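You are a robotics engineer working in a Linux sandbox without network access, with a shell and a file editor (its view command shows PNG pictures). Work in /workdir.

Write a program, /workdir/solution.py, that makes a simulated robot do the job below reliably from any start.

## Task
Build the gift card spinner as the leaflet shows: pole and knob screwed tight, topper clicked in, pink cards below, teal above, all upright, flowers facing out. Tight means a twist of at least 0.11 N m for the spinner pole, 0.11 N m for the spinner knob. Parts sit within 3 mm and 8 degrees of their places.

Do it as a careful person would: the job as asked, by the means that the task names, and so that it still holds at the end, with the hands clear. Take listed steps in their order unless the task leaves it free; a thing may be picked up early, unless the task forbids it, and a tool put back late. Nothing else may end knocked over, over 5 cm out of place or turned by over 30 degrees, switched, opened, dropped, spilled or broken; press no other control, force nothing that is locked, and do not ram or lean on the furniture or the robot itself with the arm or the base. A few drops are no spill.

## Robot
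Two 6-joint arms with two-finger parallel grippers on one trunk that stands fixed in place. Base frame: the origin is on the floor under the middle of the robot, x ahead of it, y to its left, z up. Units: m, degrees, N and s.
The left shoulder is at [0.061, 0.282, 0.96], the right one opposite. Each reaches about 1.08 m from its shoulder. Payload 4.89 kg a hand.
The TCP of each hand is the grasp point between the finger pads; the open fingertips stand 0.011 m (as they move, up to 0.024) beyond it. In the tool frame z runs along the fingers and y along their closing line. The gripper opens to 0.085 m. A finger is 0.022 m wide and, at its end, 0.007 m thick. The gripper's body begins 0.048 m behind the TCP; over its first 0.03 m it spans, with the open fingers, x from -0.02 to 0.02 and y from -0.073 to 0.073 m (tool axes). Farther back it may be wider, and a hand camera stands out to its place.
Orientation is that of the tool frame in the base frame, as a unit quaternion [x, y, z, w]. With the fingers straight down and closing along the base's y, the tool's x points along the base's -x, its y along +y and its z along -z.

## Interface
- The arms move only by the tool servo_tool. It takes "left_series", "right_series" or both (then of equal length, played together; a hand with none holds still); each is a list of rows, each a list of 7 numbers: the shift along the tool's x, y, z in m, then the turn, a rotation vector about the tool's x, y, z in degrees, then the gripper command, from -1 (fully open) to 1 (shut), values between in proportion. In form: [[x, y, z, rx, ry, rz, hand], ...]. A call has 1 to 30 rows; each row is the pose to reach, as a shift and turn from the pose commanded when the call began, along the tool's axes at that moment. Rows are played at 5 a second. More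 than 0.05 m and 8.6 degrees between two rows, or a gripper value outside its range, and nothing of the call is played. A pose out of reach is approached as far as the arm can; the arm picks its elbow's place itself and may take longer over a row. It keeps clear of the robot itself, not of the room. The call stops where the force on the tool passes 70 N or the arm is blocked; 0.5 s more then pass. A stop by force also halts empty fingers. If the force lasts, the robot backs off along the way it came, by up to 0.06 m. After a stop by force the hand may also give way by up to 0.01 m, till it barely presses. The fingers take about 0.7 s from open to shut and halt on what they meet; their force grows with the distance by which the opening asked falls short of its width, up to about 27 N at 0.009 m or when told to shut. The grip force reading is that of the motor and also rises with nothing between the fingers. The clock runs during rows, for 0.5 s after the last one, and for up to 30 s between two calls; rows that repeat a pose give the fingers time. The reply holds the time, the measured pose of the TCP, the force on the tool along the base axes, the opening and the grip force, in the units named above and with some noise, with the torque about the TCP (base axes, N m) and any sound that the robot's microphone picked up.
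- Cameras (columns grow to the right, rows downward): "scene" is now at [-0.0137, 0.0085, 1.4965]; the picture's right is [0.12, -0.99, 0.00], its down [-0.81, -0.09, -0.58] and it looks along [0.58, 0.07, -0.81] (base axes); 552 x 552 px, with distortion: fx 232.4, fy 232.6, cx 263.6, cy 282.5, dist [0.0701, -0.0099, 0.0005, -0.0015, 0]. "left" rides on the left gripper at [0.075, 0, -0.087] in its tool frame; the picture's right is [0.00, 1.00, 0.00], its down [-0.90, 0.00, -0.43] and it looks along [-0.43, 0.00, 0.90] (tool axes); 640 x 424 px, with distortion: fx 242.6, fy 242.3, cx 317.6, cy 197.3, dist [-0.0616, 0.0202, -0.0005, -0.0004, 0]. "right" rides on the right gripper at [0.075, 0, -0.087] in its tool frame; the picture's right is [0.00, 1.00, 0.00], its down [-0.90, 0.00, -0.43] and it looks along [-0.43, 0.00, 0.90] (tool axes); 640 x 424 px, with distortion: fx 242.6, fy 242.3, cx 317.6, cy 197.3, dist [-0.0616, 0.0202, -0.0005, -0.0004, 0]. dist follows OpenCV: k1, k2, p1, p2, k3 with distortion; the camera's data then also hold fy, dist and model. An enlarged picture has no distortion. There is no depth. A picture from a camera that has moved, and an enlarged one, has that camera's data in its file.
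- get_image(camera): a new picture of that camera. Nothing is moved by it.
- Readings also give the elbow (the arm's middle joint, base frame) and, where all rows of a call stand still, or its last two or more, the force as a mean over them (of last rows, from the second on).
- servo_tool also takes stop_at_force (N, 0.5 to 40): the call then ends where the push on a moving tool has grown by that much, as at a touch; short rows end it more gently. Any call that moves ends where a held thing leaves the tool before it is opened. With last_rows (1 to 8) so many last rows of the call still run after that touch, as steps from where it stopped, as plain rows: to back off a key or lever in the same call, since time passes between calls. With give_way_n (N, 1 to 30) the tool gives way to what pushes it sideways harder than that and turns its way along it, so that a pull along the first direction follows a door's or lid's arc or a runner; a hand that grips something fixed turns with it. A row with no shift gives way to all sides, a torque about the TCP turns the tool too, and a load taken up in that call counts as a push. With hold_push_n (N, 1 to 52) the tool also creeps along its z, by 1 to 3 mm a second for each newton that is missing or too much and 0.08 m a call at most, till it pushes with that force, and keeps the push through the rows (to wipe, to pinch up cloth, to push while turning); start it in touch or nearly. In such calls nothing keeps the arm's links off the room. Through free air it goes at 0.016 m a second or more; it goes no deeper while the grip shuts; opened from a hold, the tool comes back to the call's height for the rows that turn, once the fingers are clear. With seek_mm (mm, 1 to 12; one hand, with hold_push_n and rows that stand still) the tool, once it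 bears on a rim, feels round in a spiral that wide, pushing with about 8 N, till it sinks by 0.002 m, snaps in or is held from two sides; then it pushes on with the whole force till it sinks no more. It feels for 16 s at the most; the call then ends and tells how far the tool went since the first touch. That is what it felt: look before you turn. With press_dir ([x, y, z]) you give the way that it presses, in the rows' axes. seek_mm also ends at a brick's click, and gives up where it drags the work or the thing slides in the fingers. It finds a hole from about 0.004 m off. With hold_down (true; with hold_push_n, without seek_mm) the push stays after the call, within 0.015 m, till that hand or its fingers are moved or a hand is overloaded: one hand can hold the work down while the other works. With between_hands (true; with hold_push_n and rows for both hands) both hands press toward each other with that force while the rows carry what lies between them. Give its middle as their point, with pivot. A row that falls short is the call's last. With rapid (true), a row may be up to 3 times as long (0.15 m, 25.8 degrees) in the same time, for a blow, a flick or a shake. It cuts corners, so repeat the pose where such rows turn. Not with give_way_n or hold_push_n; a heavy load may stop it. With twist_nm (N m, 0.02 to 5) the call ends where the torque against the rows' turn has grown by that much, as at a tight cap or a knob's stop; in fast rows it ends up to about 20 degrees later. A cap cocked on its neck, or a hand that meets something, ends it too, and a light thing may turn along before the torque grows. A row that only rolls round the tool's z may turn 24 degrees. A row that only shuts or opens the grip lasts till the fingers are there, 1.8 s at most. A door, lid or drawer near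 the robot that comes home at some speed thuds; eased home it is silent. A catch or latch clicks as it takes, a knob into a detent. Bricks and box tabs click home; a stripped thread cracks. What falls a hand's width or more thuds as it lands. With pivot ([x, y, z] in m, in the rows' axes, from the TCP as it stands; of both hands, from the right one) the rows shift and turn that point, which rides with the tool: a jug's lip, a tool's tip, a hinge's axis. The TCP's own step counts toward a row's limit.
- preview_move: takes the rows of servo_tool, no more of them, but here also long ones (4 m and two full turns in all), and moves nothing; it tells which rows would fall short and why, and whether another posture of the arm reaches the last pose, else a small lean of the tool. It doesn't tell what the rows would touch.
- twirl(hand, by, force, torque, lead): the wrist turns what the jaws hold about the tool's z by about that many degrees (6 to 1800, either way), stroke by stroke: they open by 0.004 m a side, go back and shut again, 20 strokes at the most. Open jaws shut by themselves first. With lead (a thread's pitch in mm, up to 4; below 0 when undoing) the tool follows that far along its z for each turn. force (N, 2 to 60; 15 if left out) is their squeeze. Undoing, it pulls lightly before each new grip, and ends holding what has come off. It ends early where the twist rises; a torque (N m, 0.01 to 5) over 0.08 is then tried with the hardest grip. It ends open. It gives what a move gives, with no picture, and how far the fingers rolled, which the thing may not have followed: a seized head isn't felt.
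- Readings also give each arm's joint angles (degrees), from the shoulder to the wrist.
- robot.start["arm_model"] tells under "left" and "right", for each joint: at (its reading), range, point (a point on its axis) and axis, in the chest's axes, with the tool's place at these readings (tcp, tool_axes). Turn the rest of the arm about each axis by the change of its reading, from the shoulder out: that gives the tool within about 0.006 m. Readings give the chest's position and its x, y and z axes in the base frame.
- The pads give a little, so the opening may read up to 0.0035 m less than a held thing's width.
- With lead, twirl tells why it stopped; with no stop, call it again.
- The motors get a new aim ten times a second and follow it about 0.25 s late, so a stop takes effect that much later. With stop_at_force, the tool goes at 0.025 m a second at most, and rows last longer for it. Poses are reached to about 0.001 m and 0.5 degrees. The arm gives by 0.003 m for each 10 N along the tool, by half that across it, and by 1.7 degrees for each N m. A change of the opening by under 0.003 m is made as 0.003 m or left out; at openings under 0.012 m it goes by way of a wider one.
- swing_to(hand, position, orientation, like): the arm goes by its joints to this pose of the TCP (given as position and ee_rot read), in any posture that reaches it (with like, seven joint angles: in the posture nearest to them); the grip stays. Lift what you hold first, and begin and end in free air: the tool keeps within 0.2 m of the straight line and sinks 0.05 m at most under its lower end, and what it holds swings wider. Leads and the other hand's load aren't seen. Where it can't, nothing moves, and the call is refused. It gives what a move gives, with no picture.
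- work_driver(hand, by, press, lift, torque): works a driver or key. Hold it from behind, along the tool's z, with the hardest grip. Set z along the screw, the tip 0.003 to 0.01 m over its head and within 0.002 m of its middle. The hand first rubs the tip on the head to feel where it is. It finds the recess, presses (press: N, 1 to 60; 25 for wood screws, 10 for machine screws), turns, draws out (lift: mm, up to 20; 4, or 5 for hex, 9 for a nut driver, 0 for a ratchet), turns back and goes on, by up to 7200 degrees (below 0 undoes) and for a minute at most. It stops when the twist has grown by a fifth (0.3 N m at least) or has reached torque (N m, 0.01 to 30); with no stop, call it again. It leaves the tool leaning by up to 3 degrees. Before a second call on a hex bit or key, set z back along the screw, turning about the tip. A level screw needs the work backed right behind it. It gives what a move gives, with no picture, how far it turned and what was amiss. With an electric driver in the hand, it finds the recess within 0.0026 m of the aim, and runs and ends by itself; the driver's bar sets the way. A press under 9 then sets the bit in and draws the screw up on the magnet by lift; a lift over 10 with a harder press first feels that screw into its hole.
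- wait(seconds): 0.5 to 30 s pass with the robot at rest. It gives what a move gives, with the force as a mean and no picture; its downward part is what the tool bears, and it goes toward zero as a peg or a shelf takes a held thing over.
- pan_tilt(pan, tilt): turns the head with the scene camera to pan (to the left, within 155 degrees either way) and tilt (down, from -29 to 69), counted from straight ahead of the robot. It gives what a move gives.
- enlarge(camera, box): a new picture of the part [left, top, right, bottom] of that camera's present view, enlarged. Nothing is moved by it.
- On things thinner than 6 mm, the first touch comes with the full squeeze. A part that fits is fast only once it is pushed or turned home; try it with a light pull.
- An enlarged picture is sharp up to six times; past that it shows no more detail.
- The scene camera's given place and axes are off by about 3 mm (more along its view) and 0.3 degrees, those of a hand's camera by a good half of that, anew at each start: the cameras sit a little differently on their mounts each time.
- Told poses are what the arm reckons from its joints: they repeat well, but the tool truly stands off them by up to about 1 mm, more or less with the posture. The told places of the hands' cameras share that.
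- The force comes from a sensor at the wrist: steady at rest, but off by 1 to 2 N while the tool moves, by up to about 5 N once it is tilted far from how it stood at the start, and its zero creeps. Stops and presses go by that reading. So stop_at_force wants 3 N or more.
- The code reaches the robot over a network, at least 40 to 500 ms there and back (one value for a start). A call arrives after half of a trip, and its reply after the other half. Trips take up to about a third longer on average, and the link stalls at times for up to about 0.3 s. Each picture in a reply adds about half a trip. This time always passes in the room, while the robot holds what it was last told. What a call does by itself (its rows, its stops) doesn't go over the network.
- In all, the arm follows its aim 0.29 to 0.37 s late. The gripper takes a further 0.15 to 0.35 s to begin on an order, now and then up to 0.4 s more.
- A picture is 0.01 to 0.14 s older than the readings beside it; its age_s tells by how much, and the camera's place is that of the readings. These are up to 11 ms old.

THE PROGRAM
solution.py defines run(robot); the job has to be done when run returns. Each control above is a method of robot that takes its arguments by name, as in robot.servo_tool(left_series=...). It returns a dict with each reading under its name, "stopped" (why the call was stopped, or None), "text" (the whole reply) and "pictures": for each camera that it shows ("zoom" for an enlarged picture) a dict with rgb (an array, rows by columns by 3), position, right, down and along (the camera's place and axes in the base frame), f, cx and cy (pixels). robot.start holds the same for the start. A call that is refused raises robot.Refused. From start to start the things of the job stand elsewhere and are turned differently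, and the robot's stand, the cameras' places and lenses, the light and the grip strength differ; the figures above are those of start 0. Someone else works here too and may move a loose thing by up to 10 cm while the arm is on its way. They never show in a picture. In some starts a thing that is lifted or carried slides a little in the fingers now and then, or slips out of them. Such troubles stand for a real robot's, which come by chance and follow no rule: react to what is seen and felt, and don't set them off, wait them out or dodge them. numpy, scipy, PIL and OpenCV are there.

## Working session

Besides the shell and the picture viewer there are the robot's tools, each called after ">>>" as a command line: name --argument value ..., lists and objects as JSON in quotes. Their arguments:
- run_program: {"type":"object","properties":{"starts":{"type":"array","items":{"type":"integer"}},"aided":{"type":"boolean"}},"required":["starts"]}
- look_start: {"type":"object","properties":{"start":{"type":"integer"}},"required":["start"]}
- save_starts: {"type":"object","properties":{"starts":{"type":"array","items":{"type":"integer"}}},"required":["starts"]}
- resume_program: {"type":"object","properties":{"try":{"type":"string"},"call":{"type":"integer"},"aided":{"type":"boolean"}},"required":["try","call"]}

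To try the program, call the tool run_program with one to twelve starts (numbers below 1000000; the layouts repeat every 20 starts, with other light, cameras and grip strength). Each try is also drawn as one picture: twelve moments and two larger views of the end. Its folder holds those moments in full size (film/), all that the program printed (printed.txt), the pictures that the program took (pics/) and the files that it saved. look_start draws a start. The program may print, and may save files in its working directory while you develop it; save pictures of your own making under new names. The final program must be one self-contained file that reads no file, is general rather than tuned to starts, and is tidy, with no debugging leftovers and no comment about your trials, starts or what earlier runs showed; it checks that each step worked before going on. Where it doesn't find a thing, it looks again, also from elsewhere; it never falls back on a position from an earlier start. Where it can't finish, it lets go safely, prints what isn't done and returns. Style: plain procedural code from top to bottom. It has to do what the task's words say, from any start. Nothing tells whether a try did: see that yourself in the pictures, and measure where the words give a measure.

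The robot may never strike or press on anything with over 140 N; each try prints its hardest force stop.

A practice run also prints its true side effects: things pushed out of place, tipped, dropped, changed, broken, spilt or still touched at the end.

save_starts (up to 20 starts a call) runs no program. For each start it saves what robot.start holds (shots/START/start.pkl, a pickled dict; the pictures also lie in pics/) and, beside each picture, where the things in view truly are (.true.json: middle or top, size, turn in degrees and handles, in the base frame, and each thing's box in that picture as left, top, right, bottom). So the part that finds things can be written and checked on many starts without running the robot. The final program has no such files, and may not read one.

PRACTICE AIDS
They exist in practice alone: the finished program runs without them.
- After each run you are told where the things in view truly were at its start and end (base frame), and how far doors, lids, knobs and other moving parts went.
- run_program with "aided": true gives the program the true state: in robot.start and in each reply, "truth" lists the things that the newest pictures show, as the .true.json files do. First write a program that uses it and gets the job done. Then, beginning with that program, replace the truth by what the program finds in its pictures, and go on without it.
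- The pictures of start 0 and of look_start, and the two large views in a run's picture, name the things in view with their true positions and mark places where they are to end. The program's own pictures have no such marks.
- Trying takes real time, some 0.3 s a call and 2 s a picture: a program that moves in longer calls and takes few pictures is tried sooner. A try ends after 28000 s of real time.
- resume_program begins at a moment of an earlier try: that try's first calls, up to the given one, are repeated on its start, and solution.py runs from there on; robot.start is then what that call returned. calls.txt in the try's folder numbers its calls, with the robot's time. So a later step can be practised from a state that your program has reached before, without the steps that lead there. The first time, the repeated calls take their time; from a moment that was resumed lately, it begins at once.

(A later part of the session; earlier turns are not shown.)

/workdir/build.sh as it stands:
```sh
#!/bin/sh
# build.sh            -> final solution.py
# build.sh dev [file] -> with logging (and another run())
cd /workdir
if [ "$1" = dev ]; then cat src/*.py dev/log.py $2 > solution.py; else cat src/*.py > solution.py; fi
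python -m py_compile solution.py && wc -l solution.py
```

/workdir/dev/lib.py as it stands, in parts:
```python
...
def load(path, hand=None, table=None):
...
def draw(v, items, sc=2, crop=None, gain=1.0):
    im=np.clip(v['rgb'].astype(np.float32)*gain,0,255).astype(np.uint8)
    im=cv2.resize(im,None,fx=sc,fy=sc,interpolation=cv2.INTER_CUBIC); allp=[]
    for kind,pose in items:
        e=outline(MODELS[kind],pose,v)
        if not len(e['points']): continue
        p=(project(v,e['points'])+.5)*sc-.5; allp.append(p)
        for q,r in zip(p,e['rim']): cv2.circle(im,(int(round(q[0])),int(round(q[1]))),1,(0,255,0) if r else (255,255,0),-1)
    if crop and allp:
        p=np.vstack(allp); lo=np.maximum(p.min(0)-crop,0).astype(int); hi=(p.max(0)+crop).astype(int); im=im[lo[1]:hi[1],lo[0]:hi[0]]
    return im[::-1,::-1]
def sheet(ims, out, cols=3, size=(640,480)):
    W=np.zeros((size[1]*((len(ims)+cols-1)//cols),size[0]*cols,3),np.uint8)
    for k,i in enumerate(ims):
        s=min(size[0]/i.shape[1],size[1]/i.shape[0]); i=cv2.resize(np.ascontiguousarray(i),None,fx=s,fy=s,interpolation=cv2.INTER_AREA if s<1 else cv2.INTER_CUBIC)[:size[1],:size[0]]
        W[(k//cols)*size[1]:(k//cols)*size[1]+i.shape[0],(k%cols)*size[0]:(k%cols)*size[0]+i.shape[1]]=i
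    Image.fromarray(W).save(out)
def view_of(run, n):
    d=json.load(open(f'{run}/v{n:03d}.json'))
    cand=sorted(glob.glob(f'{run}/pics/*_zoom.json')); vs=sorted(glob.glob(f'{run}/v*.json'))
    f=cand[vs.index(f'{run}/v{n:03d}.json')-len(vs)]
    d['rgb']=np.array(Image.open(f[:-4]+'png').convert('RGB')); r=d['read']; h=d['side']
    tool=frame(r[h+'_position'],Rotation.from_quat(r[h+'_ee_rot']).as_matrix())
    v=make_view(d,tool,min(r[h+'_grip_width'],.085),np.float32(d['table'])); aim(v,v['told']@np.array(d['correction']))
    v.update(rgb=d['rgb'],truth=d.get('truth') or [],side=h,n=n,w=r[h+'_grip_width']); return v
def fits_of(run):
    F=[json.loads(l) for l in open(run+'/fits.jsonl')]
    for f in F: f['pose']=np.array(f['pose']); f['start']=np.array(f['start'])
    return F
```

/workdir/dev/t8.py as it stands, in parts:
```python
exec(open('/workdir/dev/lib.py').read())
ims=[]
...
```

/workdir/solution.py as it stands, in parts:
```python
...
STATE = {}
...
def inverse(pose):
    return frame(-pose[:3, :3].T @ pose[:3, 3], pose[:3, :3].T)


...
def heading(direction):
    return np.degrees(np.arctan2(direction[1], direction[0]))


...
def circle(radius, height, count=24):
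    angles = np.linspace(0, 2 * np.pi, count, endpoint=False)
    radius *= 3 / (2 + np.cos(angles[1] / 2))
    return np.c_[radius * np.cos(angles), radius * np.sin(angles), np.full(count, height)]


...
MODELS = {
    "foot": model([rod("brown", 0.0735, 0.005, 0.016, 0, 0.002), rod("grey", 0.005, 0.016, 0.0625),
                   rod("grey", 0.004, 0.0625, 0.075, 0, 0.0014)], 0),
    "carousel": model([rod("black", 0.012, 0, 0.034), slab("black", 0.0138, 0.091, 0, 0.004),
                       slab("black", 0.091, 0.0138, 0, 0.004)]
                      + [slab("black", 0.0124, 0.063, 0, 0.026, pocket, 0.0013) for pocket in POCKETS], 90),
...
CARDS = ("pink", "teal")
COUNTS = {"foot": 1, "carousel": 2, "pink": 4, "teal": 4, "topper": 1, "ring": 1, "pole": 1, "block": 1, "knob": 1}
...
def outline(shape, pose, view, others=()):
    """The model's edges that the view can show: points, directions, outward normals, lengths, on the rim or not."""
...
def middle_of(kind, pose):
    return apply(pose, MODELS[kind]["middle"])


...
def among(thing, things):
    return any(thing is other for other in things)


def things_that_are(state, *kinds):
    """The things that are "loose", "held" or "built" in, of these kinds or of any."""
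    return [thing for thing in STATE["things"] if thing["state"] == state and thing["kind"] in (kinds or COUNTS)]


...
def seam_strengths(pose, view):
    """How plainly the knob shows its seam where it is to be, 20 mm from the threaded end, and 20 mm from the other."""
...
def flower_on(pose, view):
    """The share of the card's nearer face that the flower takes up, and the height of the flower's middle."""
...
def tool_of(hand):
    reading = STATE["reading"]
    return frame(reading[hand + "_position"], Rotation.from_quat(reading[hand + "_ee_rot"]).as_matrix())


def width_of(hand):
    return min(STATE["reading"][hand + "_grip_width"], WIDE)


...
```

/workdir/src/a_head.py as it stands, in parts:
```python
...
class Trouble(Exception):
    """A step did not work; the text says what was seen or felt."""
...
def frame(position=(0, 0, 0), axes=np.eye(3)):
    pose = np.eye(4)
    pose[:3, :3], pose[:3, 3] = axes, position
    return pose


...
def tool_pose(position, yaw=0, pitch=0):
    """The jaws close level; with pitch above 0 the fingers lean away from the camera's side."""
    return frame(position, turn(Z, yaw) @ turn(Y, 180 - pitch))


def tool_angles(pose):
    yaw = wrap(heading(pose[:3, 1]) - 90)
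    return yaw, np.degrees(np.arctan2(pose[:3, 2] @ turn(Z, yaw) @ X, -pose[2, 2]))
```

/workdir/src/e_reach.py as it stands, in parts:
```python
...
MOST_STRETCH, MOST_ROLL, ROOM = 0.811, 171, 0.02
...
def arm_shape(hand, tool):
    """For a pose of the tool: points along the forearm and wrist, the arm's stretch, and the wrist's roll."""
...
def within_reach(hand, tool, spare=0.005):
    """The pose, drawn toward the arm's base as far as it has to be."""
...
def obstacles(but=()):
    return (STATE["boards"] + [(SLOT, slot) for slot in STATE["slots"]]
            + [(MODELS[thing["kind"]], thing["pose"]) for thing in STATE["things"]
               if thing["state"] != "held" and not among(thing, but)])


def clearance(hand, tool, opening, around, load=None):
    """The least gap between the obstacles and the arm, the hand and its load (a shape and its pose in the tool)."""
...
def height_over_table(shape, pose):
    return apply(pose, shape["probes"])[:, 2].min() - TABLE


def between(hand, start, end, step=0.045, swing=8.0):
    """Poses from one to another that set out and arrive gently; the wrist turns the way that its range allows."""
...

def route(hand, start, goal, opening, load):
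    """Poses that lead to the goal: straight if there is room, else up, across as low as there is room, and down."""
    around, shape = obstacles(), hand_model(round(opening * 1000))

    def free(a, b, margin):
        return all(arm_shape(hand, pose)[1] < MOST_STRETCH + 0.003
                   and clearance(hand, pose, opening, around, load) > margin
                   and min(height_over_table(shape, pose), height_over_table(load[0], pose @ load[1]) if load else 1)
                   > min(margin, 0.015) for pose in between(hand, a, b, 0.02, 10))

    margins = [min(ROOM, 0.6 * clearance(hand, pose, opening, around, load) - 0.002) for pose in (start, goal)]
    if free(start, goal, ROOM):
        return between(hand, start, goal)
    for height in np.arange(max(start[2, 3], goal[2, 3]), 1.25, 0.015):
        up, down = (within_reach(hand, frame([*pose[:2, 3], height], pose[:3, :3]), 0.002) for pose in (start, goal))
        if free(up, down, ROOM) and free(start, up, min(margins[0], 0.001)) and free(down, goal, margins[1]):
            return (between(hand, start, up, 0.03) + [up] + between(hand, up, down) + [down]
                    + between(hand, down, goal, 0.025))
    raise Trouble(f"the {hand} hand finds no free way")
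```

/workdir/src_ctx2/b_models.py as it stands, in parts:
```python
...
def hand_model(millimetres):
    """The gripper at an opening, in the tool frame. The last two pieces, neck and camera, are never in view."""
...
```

```bash
cd /workdir; python - <<'E'
p='src/e_reach.py'; s=open(p).read()
i=s.index('def route(')
s=s[:i]+'''def route(hand, start, goal, opening, load):
    """Poses that lead to the goal: straight if there is room, else up, across as low as there is room, and down.
    On the way across the fingers point straight down if they have to."""
    around, shape = obstacles(), hand_model(round(opening * 1000))

    def free(stops, margin):
        return all(arm_shape(hand, pose)[1] < MOST_STRETCH + 0.003
                   and clearance(hand, pose, opening, around, load) > margin
                   and min(height_over_table(shape, pose), height_over_table(load[0], pose @ load[1]) if load else 1)
                   > min(margin, 0.015) for leg in itertools.pairwise(stops) for pose in between(hand, *leg, 0.02, 10))

    if free([start, goal], ROOM):
        return between(hand, start, goal)
    margins = [min(most, 0.6 * clearance(hand, pose, opening, around, load) - 0.002)
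               for pose, most in ((start, 0.001), (goal, ROOM))]
    for height in np.arange(max(start[2, 3], goal[2, 3]), 1.25, 0.015):
        up, down = (within_reach(hand, frame([*pose[:2, 3], height], pose[:3, :3]), 0.002) for pose in (start, goal))
        upright = [within_reach(hand, tool_pose(pose[:3, 3], tool_angles(pose)[0]), 0.002) for pose in (up, down)]
        for across in ([up, down], [up, *upright, down]):
            if free(across, ROOM) and free([start, up], margins[0]) and free([down, goal], margins[1]):
                return (between(hand, start, up, 0.03) + [up]
                        + [pose for leg in itertools.pairwise(across) for pose in between(hand, *leg)]
                        + [down] + between(hand, down, goal, 0.025))
    raise Trouble(f"the {hand} hand finds no free way")


'''
open(p,'w').write(s)
E
python --version; export OMP_NUM_THREADS=1; (python dev/sim.py 0 1 2 3 4 5 6 7 8 9 > o1.txt 2>&1 & python dev/sim.py 10 11 12 13 14 15 16 17 18 19 > o2.txt 2>&1; wait); cat o1.txt o2.txt | uniq | grep -v "is built" | tr -s ' ' | tr '\n' '|' | sed 's/start/\nstart/g; s/cost //g'
```

```text
Python 3.13.15

start 0| foot left [0.88 0.08] p10 -> [0.69 0.03] p10 1.9| knob left [0.72 0.14] p-50 -> [0.74 0.2 ] p40 8.3| topper right [ 0.95 -0.08] p20 -> [ 0.72 -0.13] p20 14.3| topper right [ 0.72 -0.13] p-40 -> spinner p56 10.6| sim 822 cpu 13|
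start 1| carousel right [0.65 0.08] p0 -> [ 0.71 -0.11] p0 1.5| foot left [0.83 0.11] p0 -> [0.68 0.08] p0 1.7| knob left [0.65 0.19] p-50 -> [0.64 0.24] p40 8.5| topper right [ 0.57 -0.06] p-50 -> spinner p46 10.0| sim 806 cpu 12|
start 2| foot left [0.76 0.03] p0 -> [0.73 0.02] p0 1.7| knob left [0.9 0.09] p10 -> [0.64 0.14] p10 23.5| knob left [0.64 0.14] p-50 -> [0.68 0.18] p40 8.2| topper right [ 0.9 -0.09] p10 -> [ 0.72 -0.13] p10 14.1| topper right [ 0.72 -0.13] p-40 -> spinner p56 10.7| sim 860 cpu 36|
start 3| carousel right [ 0.67 -0.05] p0 -> [ 0.64 -0.17] p0 1.4| foot right [ 0.87 -0.06] p10 -> [ 0.73 -0.01] p10 2.0| ring left [0.95 0.2 ] p10 -> [0.64 0.24] p10 6.6| knob left [0.63 0.37] p40 -> [0.64 0.23] p-50 8.3| topper right [ 0.61 -0.34] p-30 -> spinner p66 10.8| sim 866 cpu 13|
start 4| foot right [ 0.78 -0.08] p0 -> [ 0.7 -0.06] p0 1.6| ring right [ 0.9 -0.05] p10 -> [ 0.84 -0.31] p10 7.1| knob left [0.96 0.23] p0 -> [0.68 0.09] p0 24.3| knob left [0.68 0.09] p40 -> [0.73 0.11] p-50 9.2| topper right [ 0.95 -0.12] p0 -> [ 0.8 -0.23] p0 12.4| topper right [ 0.8 -0.23] p40 -> spinner p-56 9.9| sim 864 cpu 30|
start 5| knob right [ 0.75 -0.23] p-10 -> [ 0.65 -0.26] p-10 22.7| knob right [ 0.65 -0.26] p40 -> [ 0.65 -0.27] p-50 7.9| topper right [ 0.86 -0.21] p0 -> [ 0.8 -0.21] p0 11.2| topper right [ 0.8 -0.21] p40 -> spinner p-56 9.7| sim 820 cpu 34|
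start 6| carousel right [ 0.64 -0.02] p0 -> [ 0.63 -0.13] p0 1.4| foot left [0.81 0.16] p0 -> [0.71 0.04] p0 1.6| knob left [0.62 0.48] p-50 -> [0.61 0.29] p40 8.3| topper right [ 0.89 -0.12] p10 -> [ 0.62 -0.1 ] p10 12.5| topper right [ 0.62 -0.1 ] p-40 -> spinner p56 10.0| sim 853 cpu 15|
start 7| ring left [0.96 0.17] p10 -> [0.7 0.2] p10 7.4| knob left [0.56 0.02] p-50 -> [0.59 0.11] p40 8.2| topper right [ 0.78 -0.36] p-30 -> spinner p66 11.2| sim 822 cpu 12|
start 8| knob left [0.86 0.16] p30 -> [0.77 0.2 ] p-60 10.5| topper right [ 0.49 -0.36] p-40 -> spinner p56 10.2| sim 771 cpu 10|
start 9| foot right [ 0.77 -0.04] p0 -> [ 0.73 -0.01] p0 1.7| knob left [0.73 0.1 ] p-50 -> [0.69 0.15] p40 9.5| topper right [ 0.71 -0.32] p40 -> spinner p-56 10.2| sim 826 cpu 13|
start 10| carousel right [0.72 0.09] p0 -> [ 0.78 -0.26] p0 1.7| foot left [0.89 0.09] p10 -> [0.71 0.04] p10 2.0| ring left [1. 0.32] p10 -> [0.76 0.19] p10 7.0| pole right [ 0.9 -0.09] p10 -> [ 0.78 -0.26] p10 3.7| knob left [0.68 0.23] p-50 -> [0.7 0.2] p40 9.1| topper right [ 0.96 -0.19] p10 -> [ 0.69 -0.12] p10 20.1| topper right [ 0.69 -0.12] p-50 -> spinner p46 9.9| sim 944 cpu 27|
start 11| foot left [0.78 0.08] p0 -> [0.72 0.03] p0 1.6| pole left [0.92 0.03] p20 -> [0.73 0.2 ] p20 4.2| knob left [0.96 0.46] p10 -> [0.66 0.25] p10 23.5| knob left [0.66 0.25] p-50 -> [0.68 0.25] p40 8.4| topper left [0.86 0.19] p-50 -> spinner p46 10.0| sim 854 cpu 28|
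start 12| pole right [ 0.94 -0.16] p10 -> [ 0.77 -0.2 ] p10 3.7| knob right [0.92 0.02] p20 -> [ 0.63 -0.24] p20 27.4| knob right [ 0.63 -0.24] p-50 -> [ 0.65 -0.24] p40 8.2| topper right [ 0.86 -0.07] p-40 -> spinner p56 10.8| sim 837 cpu 32|
start 13| ring left [0.63 0.08] p0 -> [0.78 0.27] p0 1.4| foot left [0.8 0.1] p0 -> [0.71 0.04] p0 1.6| pole left [ 0.88 -0.03] p10 -> [0.77 0.2 ] p10 3.9| knob left [0.86 0.41] p0 -> [0.54 0.15] p0 22.8| knob left [0.54 0.15] p-50 -> [0.56 0.16] p40 8.1| topper right [ 0.65 -0.38] p-40 -> spinner p56 10.1| sim 863 cpu 34|
start 14| knob left [0.72 0.14] p0 -> [0.53 0.08] p0 22.3| knob left [0.53 0.08] p-50 -> [0.54 0.08] p40 8.1| topper right [ 0.81 -0.08] p-40 -> spinner p56 10.8| sim 810 cpu 37|
start 15| knob right [ 0.62 -0.01] p0 -> [ 0.7 -0.21] p0 1.6| foot right [ 0.76 -0.07] p0 -> [ 0.72 -0.03] p0 1.6| knob right [ 0.7 -0.21] p-50 -> [ 0.69 -0.21] p40 8.6| topper right [ 0.67 -0.32] p40 -> spinner p-56 10.0| sim 856 cpu 12|
start 16| foot right [0.77 0. ] p10 -> [ 0.74 -0. ] p10 1.8| knob left [0.9 0.18] p0 -> [0.54 0.11] p0 23.1| knob left [0.54 0.11] p-50 -> [0.56 0.11] p40 8.3| topper right [ 0.56 -0.47] p-50 -> spinner p46 10.3| sim 812 cpu 35|
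start 17| foot left [0.77 0.02] p10 -> [ 0.74 -0. ] p10 1.7| knob left [0.6 0.36] p40 -> [0.59 0.25] p-50 8.3| topper right [ 0.59 -0.46] p40 -> spinner p-56 11.9| sim 810 cpu 12|
start 18| foot left [0.83 0.08] p0 -> [0.61 0.15] p0 1.7| knob left [0.89 0.26] p0 -> [ 0.63 -0.06] p0 22.9| knob right [ 0.63 -0.06] p-50 -> [ 0.63 -0.06] p40 8.0| topper right [ 0.59 -0.33] p-50 -> spinner p46 9.8| sim 873 cpu 32|
start 19| foot left [0.74 0.07] p0 -> [0.73 0.01] p0 1.6| knob left [0.89 0.18] p40 -> [0.77 0.2 ] p-50 8.3| topper left [0.58 0.02] p10 -> [0.61 0.13] p10 12.1| topper left [0.61 0.13] p-50 -> spinner p46 9.8| sim 857 cpu 15|
```

```bash
cd /workdir
cat > dev/log.py <<'E'


# ================= dev logging
import json as _json, time as _time, traceback as _tb, pickle as _pickle
np.set_printoptions(precision=4, suppress=True, linewidth=200)
_LOG = {'n': 0, 'v': 0, 't0': _time.time(), 'truth': {}}
_NAMES = {'spinner foot':'foot','bearing ring':'ring','card carousel':'carousel','spinner pole':'pole','spinner knob':'knob','price topper':'topper','gift card pack':'card','sign block':'block'}
def log(*a):
    with open('log.txt', 'a') as f:
        print('[%d %.0fs]' % (_LOG['n'], STATE['reading'].get('time_s', 0) if STATE else 0), *a, file=f)
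def brief(p): 
    y, pi = tool_angles(p); return '(%.4f %.4f %.4f y%.1f p%.1f)' % (*p[:3, 3], y, pi)
def tb(p): return '(%.4f %.4f %.4f x%.1f t%.1f/%.0f)' % (*p[:3, 3], heading(p[:3, 0]), np.degrees(np.arccos(np.clip(p[2, 2], -1, 1))), heading(p[:3, 2]))
def mm(v): return '[' + ' '.join('%.1f' % (1000 * x) for x in v) + ']'
_call = call
def call(control, **kw):
    _LOG['n'] += 1
    r = _call(control, **kw)
    _LOG['last'] = r
    extra = [l for l in r['text'].split('\n') if not l.startswith(('left_', 'right_', 'chest', 'head', 'time_s')) and 'joints allow' not in l and l.strip()]
    if control != 'enlarge' and (r['stopped'] or extra): log('   reply', control, [e[:230] for e in extra] or r['stopped'], {k: v for k, v in r.items() if 'sound' in k} or '')
    return r
_look = look
def look(hand, points=None):
    v = _look(hand, points); r = _LOG['last']
    d = {k: np.array(x).tolist() for k, x in r['pictures']['zoom'].items() if k not in ('rgb', 'model')}
    d['read'] = {k: x for k, x in STATE['reading'].items() if k.startswith(('left_', 'right_', 'time'))}
    d.update(truth=r.get('truth'), side=hand, correction=STATE[hand]['correction'].tolist(), table=np.array(STATE[hand]['table colour']).tolist(), call=_LOG['n'])
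    _LOG['v'] += 1; v['n'] = _LOG['n']; v['truth'] = r.get('truth') or []
    _json.dump(d, open('v%03d.json' % _LOG['n'], 'w'))
    return v
def _things(): return [dict(kind=t['kind'], pose=t['pose'].tolist(), state=t['state']) for t in STATE['things']]
_fit = fit
def fit(shape, pose, views, freedoms, others=(), **kw):
    q, m = _fit(shape, pose, views, freedoms, others, **kw)
    _LOG['fit'] = (pose, q, m)
    return q, m
_measure = measure
def measure(things, views, freedoms):
    before = _things()
    m = _measure(things, views, freedoms); p, q, _ = _LOG['fit']
    t = things[0]; d = inverse(p) @ q; move = (q - p)[:3, 3]
    if t['state'] == 'held': move = tool_of(t['hand'])[:3, :3].T @ move
    tr = [x for x in views[0]['truth'] if _NAMES.get(x['name']) == ('card' if t['kind'] in CARDS else t['kind'])]
    mid = middle_of(t['kind'], q); tr = min(tr, key=lambda x: np.linalg.norm(x['centre'] - mid)) if tr else None
    log('  fit', t['state'], t['kind'] + '+%d' % (len(things) - 1) * (len(things) > 1), 'v%d' % views[0]['n'], tb(q), 'd', mm(move), '%.1fdeg' % np.degrees(Rotation.from_matrix(d[:3, :3]).magnitude()), 'mark %.2f' % m,
        'true%s t%d' % (mm(tr['centre'] - mid), tr['tilt']) if tr else '')
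    with open('fits.jsonl', 'a') as f: print(_json.dumps(dict(views=[v['n'] for v in views], which=[i for i, x in enumerate(STATE['things']) if among(x, things)], first=[x is t for x in STATE['things']].index(True), before=before, slots=np.array(STATE['slots']).tolist(), motion=(q @ inverse(p)).tolist(), mark=m, freedoms=np.array(freedoms).tolist())), file=f)
    return m
_search = search
def search(kind, views, *a, **kw):
    f = _search(kind, views, *a, **kw)
    tr = {tuple(x['centre']) for v in views for x in v['truth'] if _NAMES.get(x['name']) == ('card' if kind in CARDS else kind)}
    err = lambda x: '%.0f' % (1000 * min(np.linalg.norm(c - middle_of(kind, x['pose'])) for c in tr)) if tr else ''
    log('  search', kind, [v.get('n') for v in views], [(np.round(middle_of(kind, x['pose']), 3).tolist(), round(float(x['mark']), 2), err(x)) for x in f[:COUNTS[kind] + 1]])
    return f
_me = mounting_error
def mounting_error(views, places):
    M, rest = _me(views, places)
    log('  mount', np.round(M[:3, 3] * 1000, 2), np.round(np.degrees(cv2.Rodrigues(M[:3, :3])[0].ravel()), 2), 'rest %.2f' % (rest * 1000))
    return M, rest
_play = play
def play(hand, poses, **options):
    s = _play(hand, poses, **options)
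    if options: log('  play', {k: v for k, v in options.items() if k != 'press_dir'}, 'off', mm((tool_of(hand) - poses[-1])[:3, 3]), 'F', STATE['reading'][hand + '_contact_force'], 'M', STATE['reading'][hand + '_moment'])
    return s
_set_opening = set_opening
def set_opening(hand, opening):
    _set_opening(hand, opening)
    if opening < width_of(hand) - .003: log('  grip %.4f' % width_of(hand), STATE['reading'][hand + '_gripper_force'], 'F', STATE['reading'][hand + '_contact_force'])
_carry = carry
def carry(way):
    t = way['thing']
    log('CARRY', t['kind'], t['state'], way['hand'], brief(t['pose'] @ way['grip']), '->', 'SPINNER' if way['host'] else 'table', brief(way['tool']), 'cost %.1f' % way['cost'])
    return _carry(way)
_prw = put_right_way_round
def put_right_way_round(thing, view):
    extra = np.round(seam_strengths(thing['pose'], view), 3) if thing['kind'] == 'knob' else np.round(flower_on(thing['pose'], view), 3) if thing['kind'] in CARDS else ''
    r = _prw(thing, view)
    if r or len(extra): log('  way round', r, extra)
    return r
_take_stock = take_stock
def take_stock():
    _pickle.dump({k: ({a: b for a, b in v.items() if a != 'pictures'} if k == 'reading' else v) for k, v in STATE.items() if k != 'robot'}, open('s%03d.pkl' % _LOG['n'], 'wb'))
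    _take_stock()
_back_off = back_off
def back_off():
    log('TROUBLE', _tb.format_exc().strip().split('\n')[-1]); _LOG['troubles'] = _LOG.get('troubles', 0) + 1
    if _LOG['troubles'] > MOST_TROUBLES: raise RuntimeError('dev: too many troubles')
    _back_off()
MOST_TROUBLES = 5
_run = run
def run(robot):
    try: _run(robot)
    except Exception:
        log(_tb.format_exc()); print('EXC', _tb.format_exc().strip().split('\n')[-1])
    log('END built', len(things_that_are('built')), 'real %.0f' % (_time.time() - _LOG['t0']))
E
cat > dev/mkresume.sh <<'E'
#!/bin/sh
# mkresume.sh RUN CALL [extra.py]
cd /workdir
python - "$1" "$2" <<'P' > dev/_resume.py
import sys,base64,zlib
b=base64.b64encode(zlib.compress(open('runs/%s/s%03d.pkl'%(sys.argv[1],int(sys.argv[2])),'rb').read())).decode()
print(f'''
import base64 as _b64, zlib as _zlib
def begin(robot):
    STATE.update(_pickle.loads(_zlib.decompress(_b64.b64decode("{b}")))); STATE.update(robot=robot, reading=robot.start if "left_position" in robot.start else STATE["reading"]); _LOG['n'] = {int(sys.argv[2])}
    _LOG['skip'] = len(things_that_are("built"))
def get_bearings(): pass
_keep_at = keep_at
def keep_at(*a):
    _LOG['skip'] -= 1
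    if _LOG['skip'] < 0: _keep_at(*a)
''')
P
./build.sh dev "dev/_resume.py $3"
E
chmod +x dev/mkresume.sh
cat > dev/show.py <<'E'
# show.py run n n n ... : the views with the fits made on them
exec(open('/workdir/dev/lib.py').read())
ims=[]
for a in sys.argv[1:]:
    if '_' in a: run='runs/'+a; F=fits_of(run); continue
    n=int(a); v=view_of(run,n); last={}
    for f in F:
        if n in f['views']:
            for i in f['which']: last[i]=(f['before'][i]['kind'],np.array(f['motion'])@np.array(f['before'][i]['pose']))
    im=np.ascontiguousarray(draw(v,list(last.values()),2,None,1.25)); cv2.putText(im,f'{run[9:]} {n}',(5,40),0,1.3,(255,255,255),3); ims.append(im)
c=min(3,len(ims)) if len(ims)!=4 else 2
sheet(ims,'m.png',c,(600,440) if c>2 else (860,600))
E
python - <<'E'
p='/workdir/dev/lib.py'; s=open(p).read()
s=s.replace("    for f in F: f['pose']=np.array(f['pose']); f['start']=np.array(f['start'])\n","    for f in F: f.update({k:np.array(f[k]) for k in('pose','start','motion') if k in f})\n")
s=s.replace("cv2.circle(im,(int(round(q[0])),int(round(q[1]))),1,","cv2.circle(im,(int(round(q[0])),int(round(q[1]))),2,")
s=s.replace('''        e=outline(MODELS[kind],pose,v)''','''        e=outline(MODELS[kind],pose,v,[(MODELS[k]['solids'],p) for k,p in items if p is not pose])''')
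open(p,'w').write(s)
E
./build.sh dev
```

```text
1436 solution.py
```

>>> run_program --starts '[0,3,7,8,10,12]' --aided true

```text
start 0: the program ran to its end; ended at 239 s after 100 calls; force stops 0; side effects: rack collar is still touched; picture: runs/012_start0/film.png
truly, at the start (base frame, m): spinner foot middle [0.876, 0.076, 0.777], turned -104.0 degrees; bearing ring middle [0.597, 0.159, 0.746], turned -2.0 degrees; card carousel middle [0.733, 0.273, 0.757], turned -75.0 degrees; gift card pack middle [0.652, 0.414, 0.786], turned -88.0 degrees; gift card pack middle [0.744, 0.418, 0.786], turned -88.0 degrees; gift card pack middle [0.745, -0.321, 0.786], turned -70.0 degrees; gift card pack middle [0.789, -0.305, 0.786], turned -70.0 degrees; card carousel middle [0.726, -0.115, 0.757], turned 60.0 degrees; gift card pack middle [0.698, 0.416, 0.786], turned -88.0 degrees; gift card pack middle [0.79, 0.42, 0.786], turned -88.0 degrees; gift card pack middle [0.702, -0.337, 0.786], turned -70.0 degrees; gift card pack middle [0.832, -0.289, 0.786], turned -70.0 degrees; spinner pole middle [0.844, -0.097, 0.803], turned -129.0 degrees; spinner knob middle [0.714, 0.157, 0.754], turned -74.0 degrees; price topper middle [0.974, -0.074, 0.746], turned 99.0 degrees; slotted card holder middle [0.767, -0.313, 0.752], turned -70.0 degrees
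truly, at the end (base frame, m): spinner foot middle [0.701, 0.033, 0.777], turned -104.0 degrees; bearing ring middle [0.702, 0.033, 0.912], turned -34.0 degrees; card carousel middle [0.733, 0.273, 0.757], turned -75.0 degrees; gift card pack middle [0.652, 0.414, 0.786], turned -88.0 degrees; gift card pack middle [0.744, 0.418, 0.786], turned -88.0 degrees; gift card pack middle [0.745, -0.321, 0.786], turned -70.0 degrees; gift card pack middle [0.789, -0.305, 0.786], turned -70.0 degrees; card carousel middle [0.726, -0.115, 0.757], turned 60.0 degrees; gift card pack middle [0.698, 0.416, 0.786], turned -88.0 degrees; gift card pack middle [0.79, 0.42, 0.786], turned -88.0 degrees; gift card pack middle [0.702, -0.337, 0.786], turned -70.0 degrees; gift card pack middle [0.832, -0.289, 0.786], turned -70.0 degrees; spinner pole middle [0.844, -0.097, 0.803], turned -129.0 degrees; spinner knob middle [0.714, 0.157, 0.754], turned -74.0 degrees; price topper middle [0.974, -0.074, 0.746], turned 99.0 degrees; sign block middle [0.88, -0.155, 0.751], turned -90.0 degrees
Trying again: the ring does not go in
Trying again: no hand can take the ring anywhere
Trying again: no hand can take the ring anywhere
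Trying again: no hand can take the ring anywhere
Trying again: no hand can take the ring anywhere
Trying again: no hand can take the ring anywhere
EXC RuntimeError: dev: too many troubles

start 3: the program ran to its end; ended at 589 s after 276 calls; force stops 0; side effects: none; picture: runs/012_start3/film.png
truly, at the start (base frame, m): spinner foot middle [0.873, -0.063, 0.777], turned -3.0 degrees; bearing ring middle [0.954, 0.201, 0.746], turned -4.0 degrees; card carousel middle [0.757, 0.14, 0.757], turned 113.0 degrees; gift card pack middle [0.725, 0.343, 0.786], turned -80.0 degrees; gift card pack middle [0.816, 0.359, 0.786], turned -80.0 degrees; gift card pack middle [0.755, -0.357, 0.786], turned -107.0 degrees; gift card pack middle [0.799, -0.371, 0.786], turned -107.0 degrees; card carousel middle [0.669, -0.053, 0.757], turned 146.0 degrees; gift card pack middle [0.771, 0.351, 0.786], turned -80.0 degrees; gift card pack middle [0.861, 0.367, 0.786], turned -80.0 degrees; gift card pack middle [0.711, -0.343, 0.786], turned -107.0 degrees; gift card pack middle [0.843, -0.384, 0.786], turned -107.0 degrees; spinner pole middle [0.766, -0.204, 0.803], turned -97.0 degrees; spinner knob middle [0.612, 0.363, 0.754], turned 25.0 degrees; price topper middle [0.615, -0.312, 0.746], turned 161.0 degrees; slotted card holder middle [0.793, 0.355, 0.752], turned -80.0 degrees
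truly, at the end (base frame, m): spinner foot middle [0.731, -0.011, 0.777], turned -5.0 degrees; bearing ring middle [0.954, 0.201, 0.746], turned -4.0 degrees; card carousel middle [0.757, 0.14, 0.757], turned 113.0 degrees; gift card pack middle [0.725, 0.343, 0.786], turned -80.0 degrees; gift card pack middle [0.816, 0.359, 0.786], turned -80.0 degrees; gift card pack middle [0.755, -0.357, 0.786], turned -107.0 degrees; gift card pack middle [0.799, -0.371, 0.786], turned -107.0 degrees; card carousel middle [0.637, -0.174, 0.757], turned 90.0 degrees; gift card pack middle [0.771, 0.351, 0.786], turned -80.0 degrees; gift card pack middle [0.861, 0.367, 0.786], turned -80.0 degrees; gift card pack middle [0.711, -0.343, 0.786], turned -107.0 degrees; gift card pack middle [0.843, -0.384, 0.786], turned -107.0 degrees; spinner pole middle [0.766, -0.204, 0.803], turned -97.0 degrees; spinner knob middle [0.612, 0.363, 0.754], turned 25.0 degrees; price topper middle [0.615, -0.312, 0.746], turned 161.0 degrees; leaflet middle [1.098, 0.099, 0.873], turned -93.0 degrees
Trying again: the ring is not where it was
Trying again: the ring is not where it was
Trying again: the ring is not where it was
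Trying again: the ring is not where it was
Trying again: the ring is not where it was
Trying again: the ring is not where it was
EXC RuntimeError: dev: too many troubles

start 7: the program ran to its end; ended at 590 s after 240 calls; force stops 0; side effects: rack pink3 is still touched; picture: runs/012_start7/film.png
truly, at the start (base frame, m): spinner foot middle [0.685, -0.021, 0.777], turned -16.0 degrees; bearing ring middle [0.958, 0.168, 0.746], turned 115.0 degrees; card carousel middle [0.855, 0.154, 0.757], turned -86.0 degrees; gift card pack middle [0.576, 0.308, 0.786], turned -67.0 degrees; gift card pack middle [0.661, 0.345, 0.786], turned -67.0 degrees; gift card pack middle [0.628, -0.381, 0.786], turned -103.0 degrees; gift card pack middle [0.672, -0.391, 0.786], turned -103.0 degrees; card carousel middle [0.618, -0.202, 0.757], turned -82.0 degrees; gift card pack middle [0.619, 0.327, 0.786], turned -67.0 degrees; gift card pack middle [0.703, 0.363, 0.786], turned -67.0 degrees; gift card pack middle [0.583, -0.37, 0.786], turned -103.0 degrees; gift card pack middle [0.717, -0.402, 0.786], turned -103.0 degrees; spinner pole middle [0.719, -0.232, 0.803], turned -62.0 degrees; spinner knob middle [0.552, 0.005, 0.754], turned 46.0 degrees; price topper middle [0.805, -0.346, 0.746], turned 129.0 degrees; slotted card holder middle [0.64, 0.336, 0.752], turned -67.0 degrees
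truly, at the end (base frame, m): spinner foot middle [0.686, -0.021, 0.777], turned -17.0 degrees; bearing ring middle [0.687, -0.022, 0.762], turned 82.0 degrees; card carousel middle [0.855, 0.154, 0.757], turned -86.0 degrees; gift card pack middle [0.732, 0.005, 0.81], turned 122.0 degrees; gift card pack middle [0.659, 0.023, 0.81], turned -148.0 degrees; gift card pack middle [0.628, -0.381, 0.786], turned -103.0 degrees; gift card pack middle [0.416, -0.499, 1.07], turned -91.0 degrees; card carousel middle [0.687, -0.022, 0.785], turned -58.0 degrees; gift card pack middle [0.619, 0.327, 0.786], turned -67.0 degrees; gift card pack middle [0.703, 0.363, 0.786], turned -67.0 degrees; gift card pack middle [0.583, -0.37, 0.786], turned -103.0 degrees; gift card pack middle [0.717, -0.402, 0.786], turned -103.0 degrees; spinner pole middle [0.686, -0.021, 0.866], turned 167.0 degrees; spinner knob middle [0.552, 0.005, 0.754], turned 46.0 degrees; price topper middle [0.805, -0.346, 0.746], turned 129.0 degrees; slotted card holder middle [0.65, -0.386, 0.752], turned -103.0 degrees
Trying again: the pink is not home: it stands -2 mm over its seat
Trying again: the pink is not home: it stands -2 mm over its seat
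Trying again: the pink is not home: it stands -2 mm over its seat
Trying again: the right hand fell short of its goal
Not done: pink, pink, pink, carousel, knob, teal, teal, teal, teal, topper - the right hand fell short of its goal

start 8: the program ran to its end; ended at 196 s after 90 calls; force stops 0; side effects: rack collar is still touched; picture: runs/012_start8/film.png
truly, at the start (base frame, m): spinner foot middle [0.715, 0.02, 0.777], turned -69.0 degrees; bearing ring middle [0.52, 0.047, 0.746], turned 127.0 degrees; card carousel middle [0.574, 0.217, 0.757], turned -176.0 degrees; gift card pack middle [0.567, 0.434, 0.786], turned -118.0 degrees; gift card pack middle [0.648, 0.39, 0.786], turned -118.0 degrees; gift card pack middle [0.684, -0.323, 0.786], turned -109.0 degrees; gift card pack middle [0.728, -0.337, 0.786], turned -109.0 degrees; card carousel middle [0.553, -0.173, 0.757], turned -22.0 degrees; gift card pack middle [0.607, 0.412, 0.786], turned -118.0 degrees; gift card pack middle [0.688, 0.368, 0.786], turned -118.0 degrees; gift card pack middle [0.641, -0.308, 0.786], turned -109.0 degrees; gift card pack middle [0.772, -0.352, 0.786], turned -109.0 degrees; spinner pole middle [0.787, -0.115, 0.803], turned -86.0 degrees; spinner knob middle [0.847, 0.153, 0.754], turned 15.0 degrees; price topper middle [0.52, -0.367, 0.746], turned 72.0 degrees; slotted card holder middle [0.628, 0.401, 0.752], turned -118.0 degrees
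truly, at the end (base frame, m): spinner foot middle [0.716, 0.02, 0.777], turned -69.0 degrees; bearing ring middle [0.716, 0.02, 0.903], turned 127.0 degrees; card carousel middle [0.574, 0.217, 0.757], turned -176.0 degrees; gift card pack middle [0.567, 0.434, 0.786], turned -118.0 degrees; gift card pack middle [0.648, 0.39, 0.786], turned -118.0 degrees; gift card pack middle [0.684, -0.323, 0.786], turned -109.0 degrees; gift card pack middle [0.728, -0.337, 0.786], turned -109.0 degrees; card carousel middle [0.553, -0.173, 0.757], turned -22.0 degrees; gift card pack middle [0.607, 0.412, 0.786], turned -118.0 degrees; gift card pack middle [0.688, 0.368, 0.786], turned -118.0 degrees; gift card pack middle [0.641, -0.308, 0.786], turned -109.0 degrees; gift card pack middle [0.772, -0.352, 0.786], turned -109.0 degrees; spinner pole middle [0.787, -0.115, 0.803], turned -86.0 degrees; spinner knob middle [0.847, 0.153, 0.754], turned 15.0 degrees; price topper middle [0.52, -0.367, 0.746], turned 72.0 degrees; sign block middle [0.78, -0.205, 0.751], turned -90.0 degrees
Trying again: the ring does not go in
Trying again: no hand can take the ring anywhere
Trying again: no hand can take the ring anywhere
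Trying again: no hand can take the ring anywhere
Trying again: no hand can take the ring anywhere
Trying again: no hand can take the ring anywhere
EXC RuntimeError: dev: too many troubles

start 10: the program ran to its end; ended at 569 s after 271 calls; force stops 0; side effects: none; picture: runs/012_start10/film.png
truly, at the start (base frame, m): spinner foot middle [0.892, 0.086, 0.777], turned 86.0 degrees; bearing ring middle [0.997, 0.324, 0.746], turned -159.0 degrees; card carousel middle [0.718, 0.089, 0.757], turned 75.0 degrees; gift card pack middle [0.74, 0.303, 0.786], turned -101.0 degrees; gift card pack middle [0.831, 0.286, 0.786], turned -101.0 degrees; gift card pack middle [0.713, -0.391, 0.786], turned -112.0 degrees; gift card pack middle [0.755, -0.409, 0.786], turned -112.0 degrees; card carousel middle [0.768, -0.102, 0.757], turned 54.0 degrees; gift card pack middle [0.786, 0.295, 0.786], turned -101.0 degrees; gift card pack middle [0.876, 0.278, 0.786], turned -101.0 degrees; gift card pack middle [0.67, -0.374, 0.786], turned -112.0 degrees; gift card pack middle [0.798, -0.426, 0.786], turned -112.0 degrees; spinner pole middle [0.896, -0.088, 0.803], turned -111.0 degrees; spinner knob middle [0.671, 0.239, 0.754], turned -49.0 degrees; price topper middle [0.949, -0.169, 0.746], turned -159.0 degrees; slotted card holder middle [0.808, 0.291, 0.752], turned -101.0 degrees
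truly, at the end (base frame, m): spinner foot middle [0.711, 0.042, 0.777], turned 87.0 degrees; bearing ring middle [0.711, 0.042, 0.762], turned -154.0 degrees; card carousel middle [0.665, -0.228, 0.757], turned 90.0 degrees; gift card pack middle [0.74, 0.303, 0.786], turned -101.0 degrees; gift card pack middle [0.831, 0.286, 0.786], turned -101.0 degrees; gift card pack middle [0.713, -0.391, 0.786], turned -112.0 degrees; gift card pack middle [0.755, -0.409, 0.786], turned -112.0 degrees; card carousel middle [0.768, -0.102, 0.757], turned 54.0 degrees; gift card pack middle [0.786, 0.295, 0.786], turned -101.0 degrees; gift card pack middle [0.876, 0.278, 0.786], turned -101.0 degrees; gift card pack middle [0.67, -0.374, 0.786], turned -112.0 degrees; gift card pack middle [0.798, -0.426, 0.786], turned -112.0 degrees; spinner pole middle [0.896, -0.088, 0.803], turned -111.0 degrees; spinner knob middle [0.671, 0.239, 0.754], turned -49.0 degrees; price topper middle [0.949, -0.169, 0.746], turned -159.0 degrees; slotted card holder middle [0.734, -0.4, 0.752], turned -112.0 degrees
Trying again: the carousel is not where it was
Trying again: the ring is not home: it stands 2 mm over its seat
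Trying again: the ring is not home: it stands 2 mm over its seat
Trying again: the carousel is not where it was
Trying again: the carousel is not where it was
Trying again: the carousel is not where it was
EXC RuntimeError: dev: too many troubles

start 12: the program ran to its end; ended at 280 s after 124 calls; force stops 0; side effects: none; picture: runs/012_start12/film.png
truly, at the start (base frame, m): spinner foot middle [0.69, -0.046, 0.777], turned 86.0 degrees; bearing ring middle [0.845, -0.012, 0.746], turned 36.0 degrees; card carousel middle [0.653, 0.13, 0.757], turned 172.0 degrees; gift card pack middle [0.784, 0.289, 0.786], turned -124.0 degrees; gift card pack middle [0.86, 0.237, 0.786], turned -124.0 degrees; gift card pack middle [0.682, -0.457, 0.786], turned -66.0 degrees; gift card pack middle [0.724, -0.438, 0.786], turned -66.0 degrees; card carousel middle [0.727, -0.276, 0.757], turned -82.0 degrees; gift card pack middle [0.822, 0.263, 0.786], turned -124.0 degrees; gift card pack middle [0.898, 0.211, 0.786], turned -124.0 degrees; gift card pack middle [0.64, -0.476, 0.786], turned -66.0 degrees; gift card pack middle [0.766, -0.419, 0.786], turned -66.0 degrees; spinner pole middle [0.941, -0.157, 0.803], turned -106.0 degrees; spinner knob middle [0.927, 0.033, 0.754], turned -128.0 degrees; price topper middle [0.868, -0.097, 0.746], turned 24.0 degrees; slotted card holder middle [0.841, 0.25, 0.752], turned -124.0 degrees
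truly, at the end (base frame, m): spinner foot middle [0.69, -0.046, 0.777], turned 86.0 degrees; bearing ring middle [0.673, -0.057, 0.762], turned 8.0 degrees; card carousel middle [0.653, 0.13, 0.757], turned 172.0 degrees; gift card pack middle [0.784, 0.289, 0.786], turned -124.0 degrees; gift card pack middle [0.86, 0.237, 0.786], turned -124.0 degrees; card carousel middle [0.727, -0.276, 0.757], turned -82.0 degrees; gift card pack middle [0.822, 0.263, 0.786], turned -124.0 degrees; gift card pack middle [0.898, 0.211, 0.786], turned -124.0 degrees; spinner pole middle [0.941, -0.157, 0.803], turned -106.0 degrees; spinner knob middle [0.927, 0.033, 0.754], turned -128.0 degrees; price topper middle [0.868, -0.097, 0.746], turned 24.0 degrees; sign block middle [0.88, -0.305, 0.751], turned -90.0 degrees
Trying again: the ring is not seen in the fingers
Trying again: the ring is not seen in the fingers
Trying again: the ring is not seen on the spinner
Trying again: no hand can take the ring anywhere
Trying again: no hand can take the ring anywhere
Trying again: no hand can take the ring anywhere
EXC RuntimeError: dev: too many troubles
```

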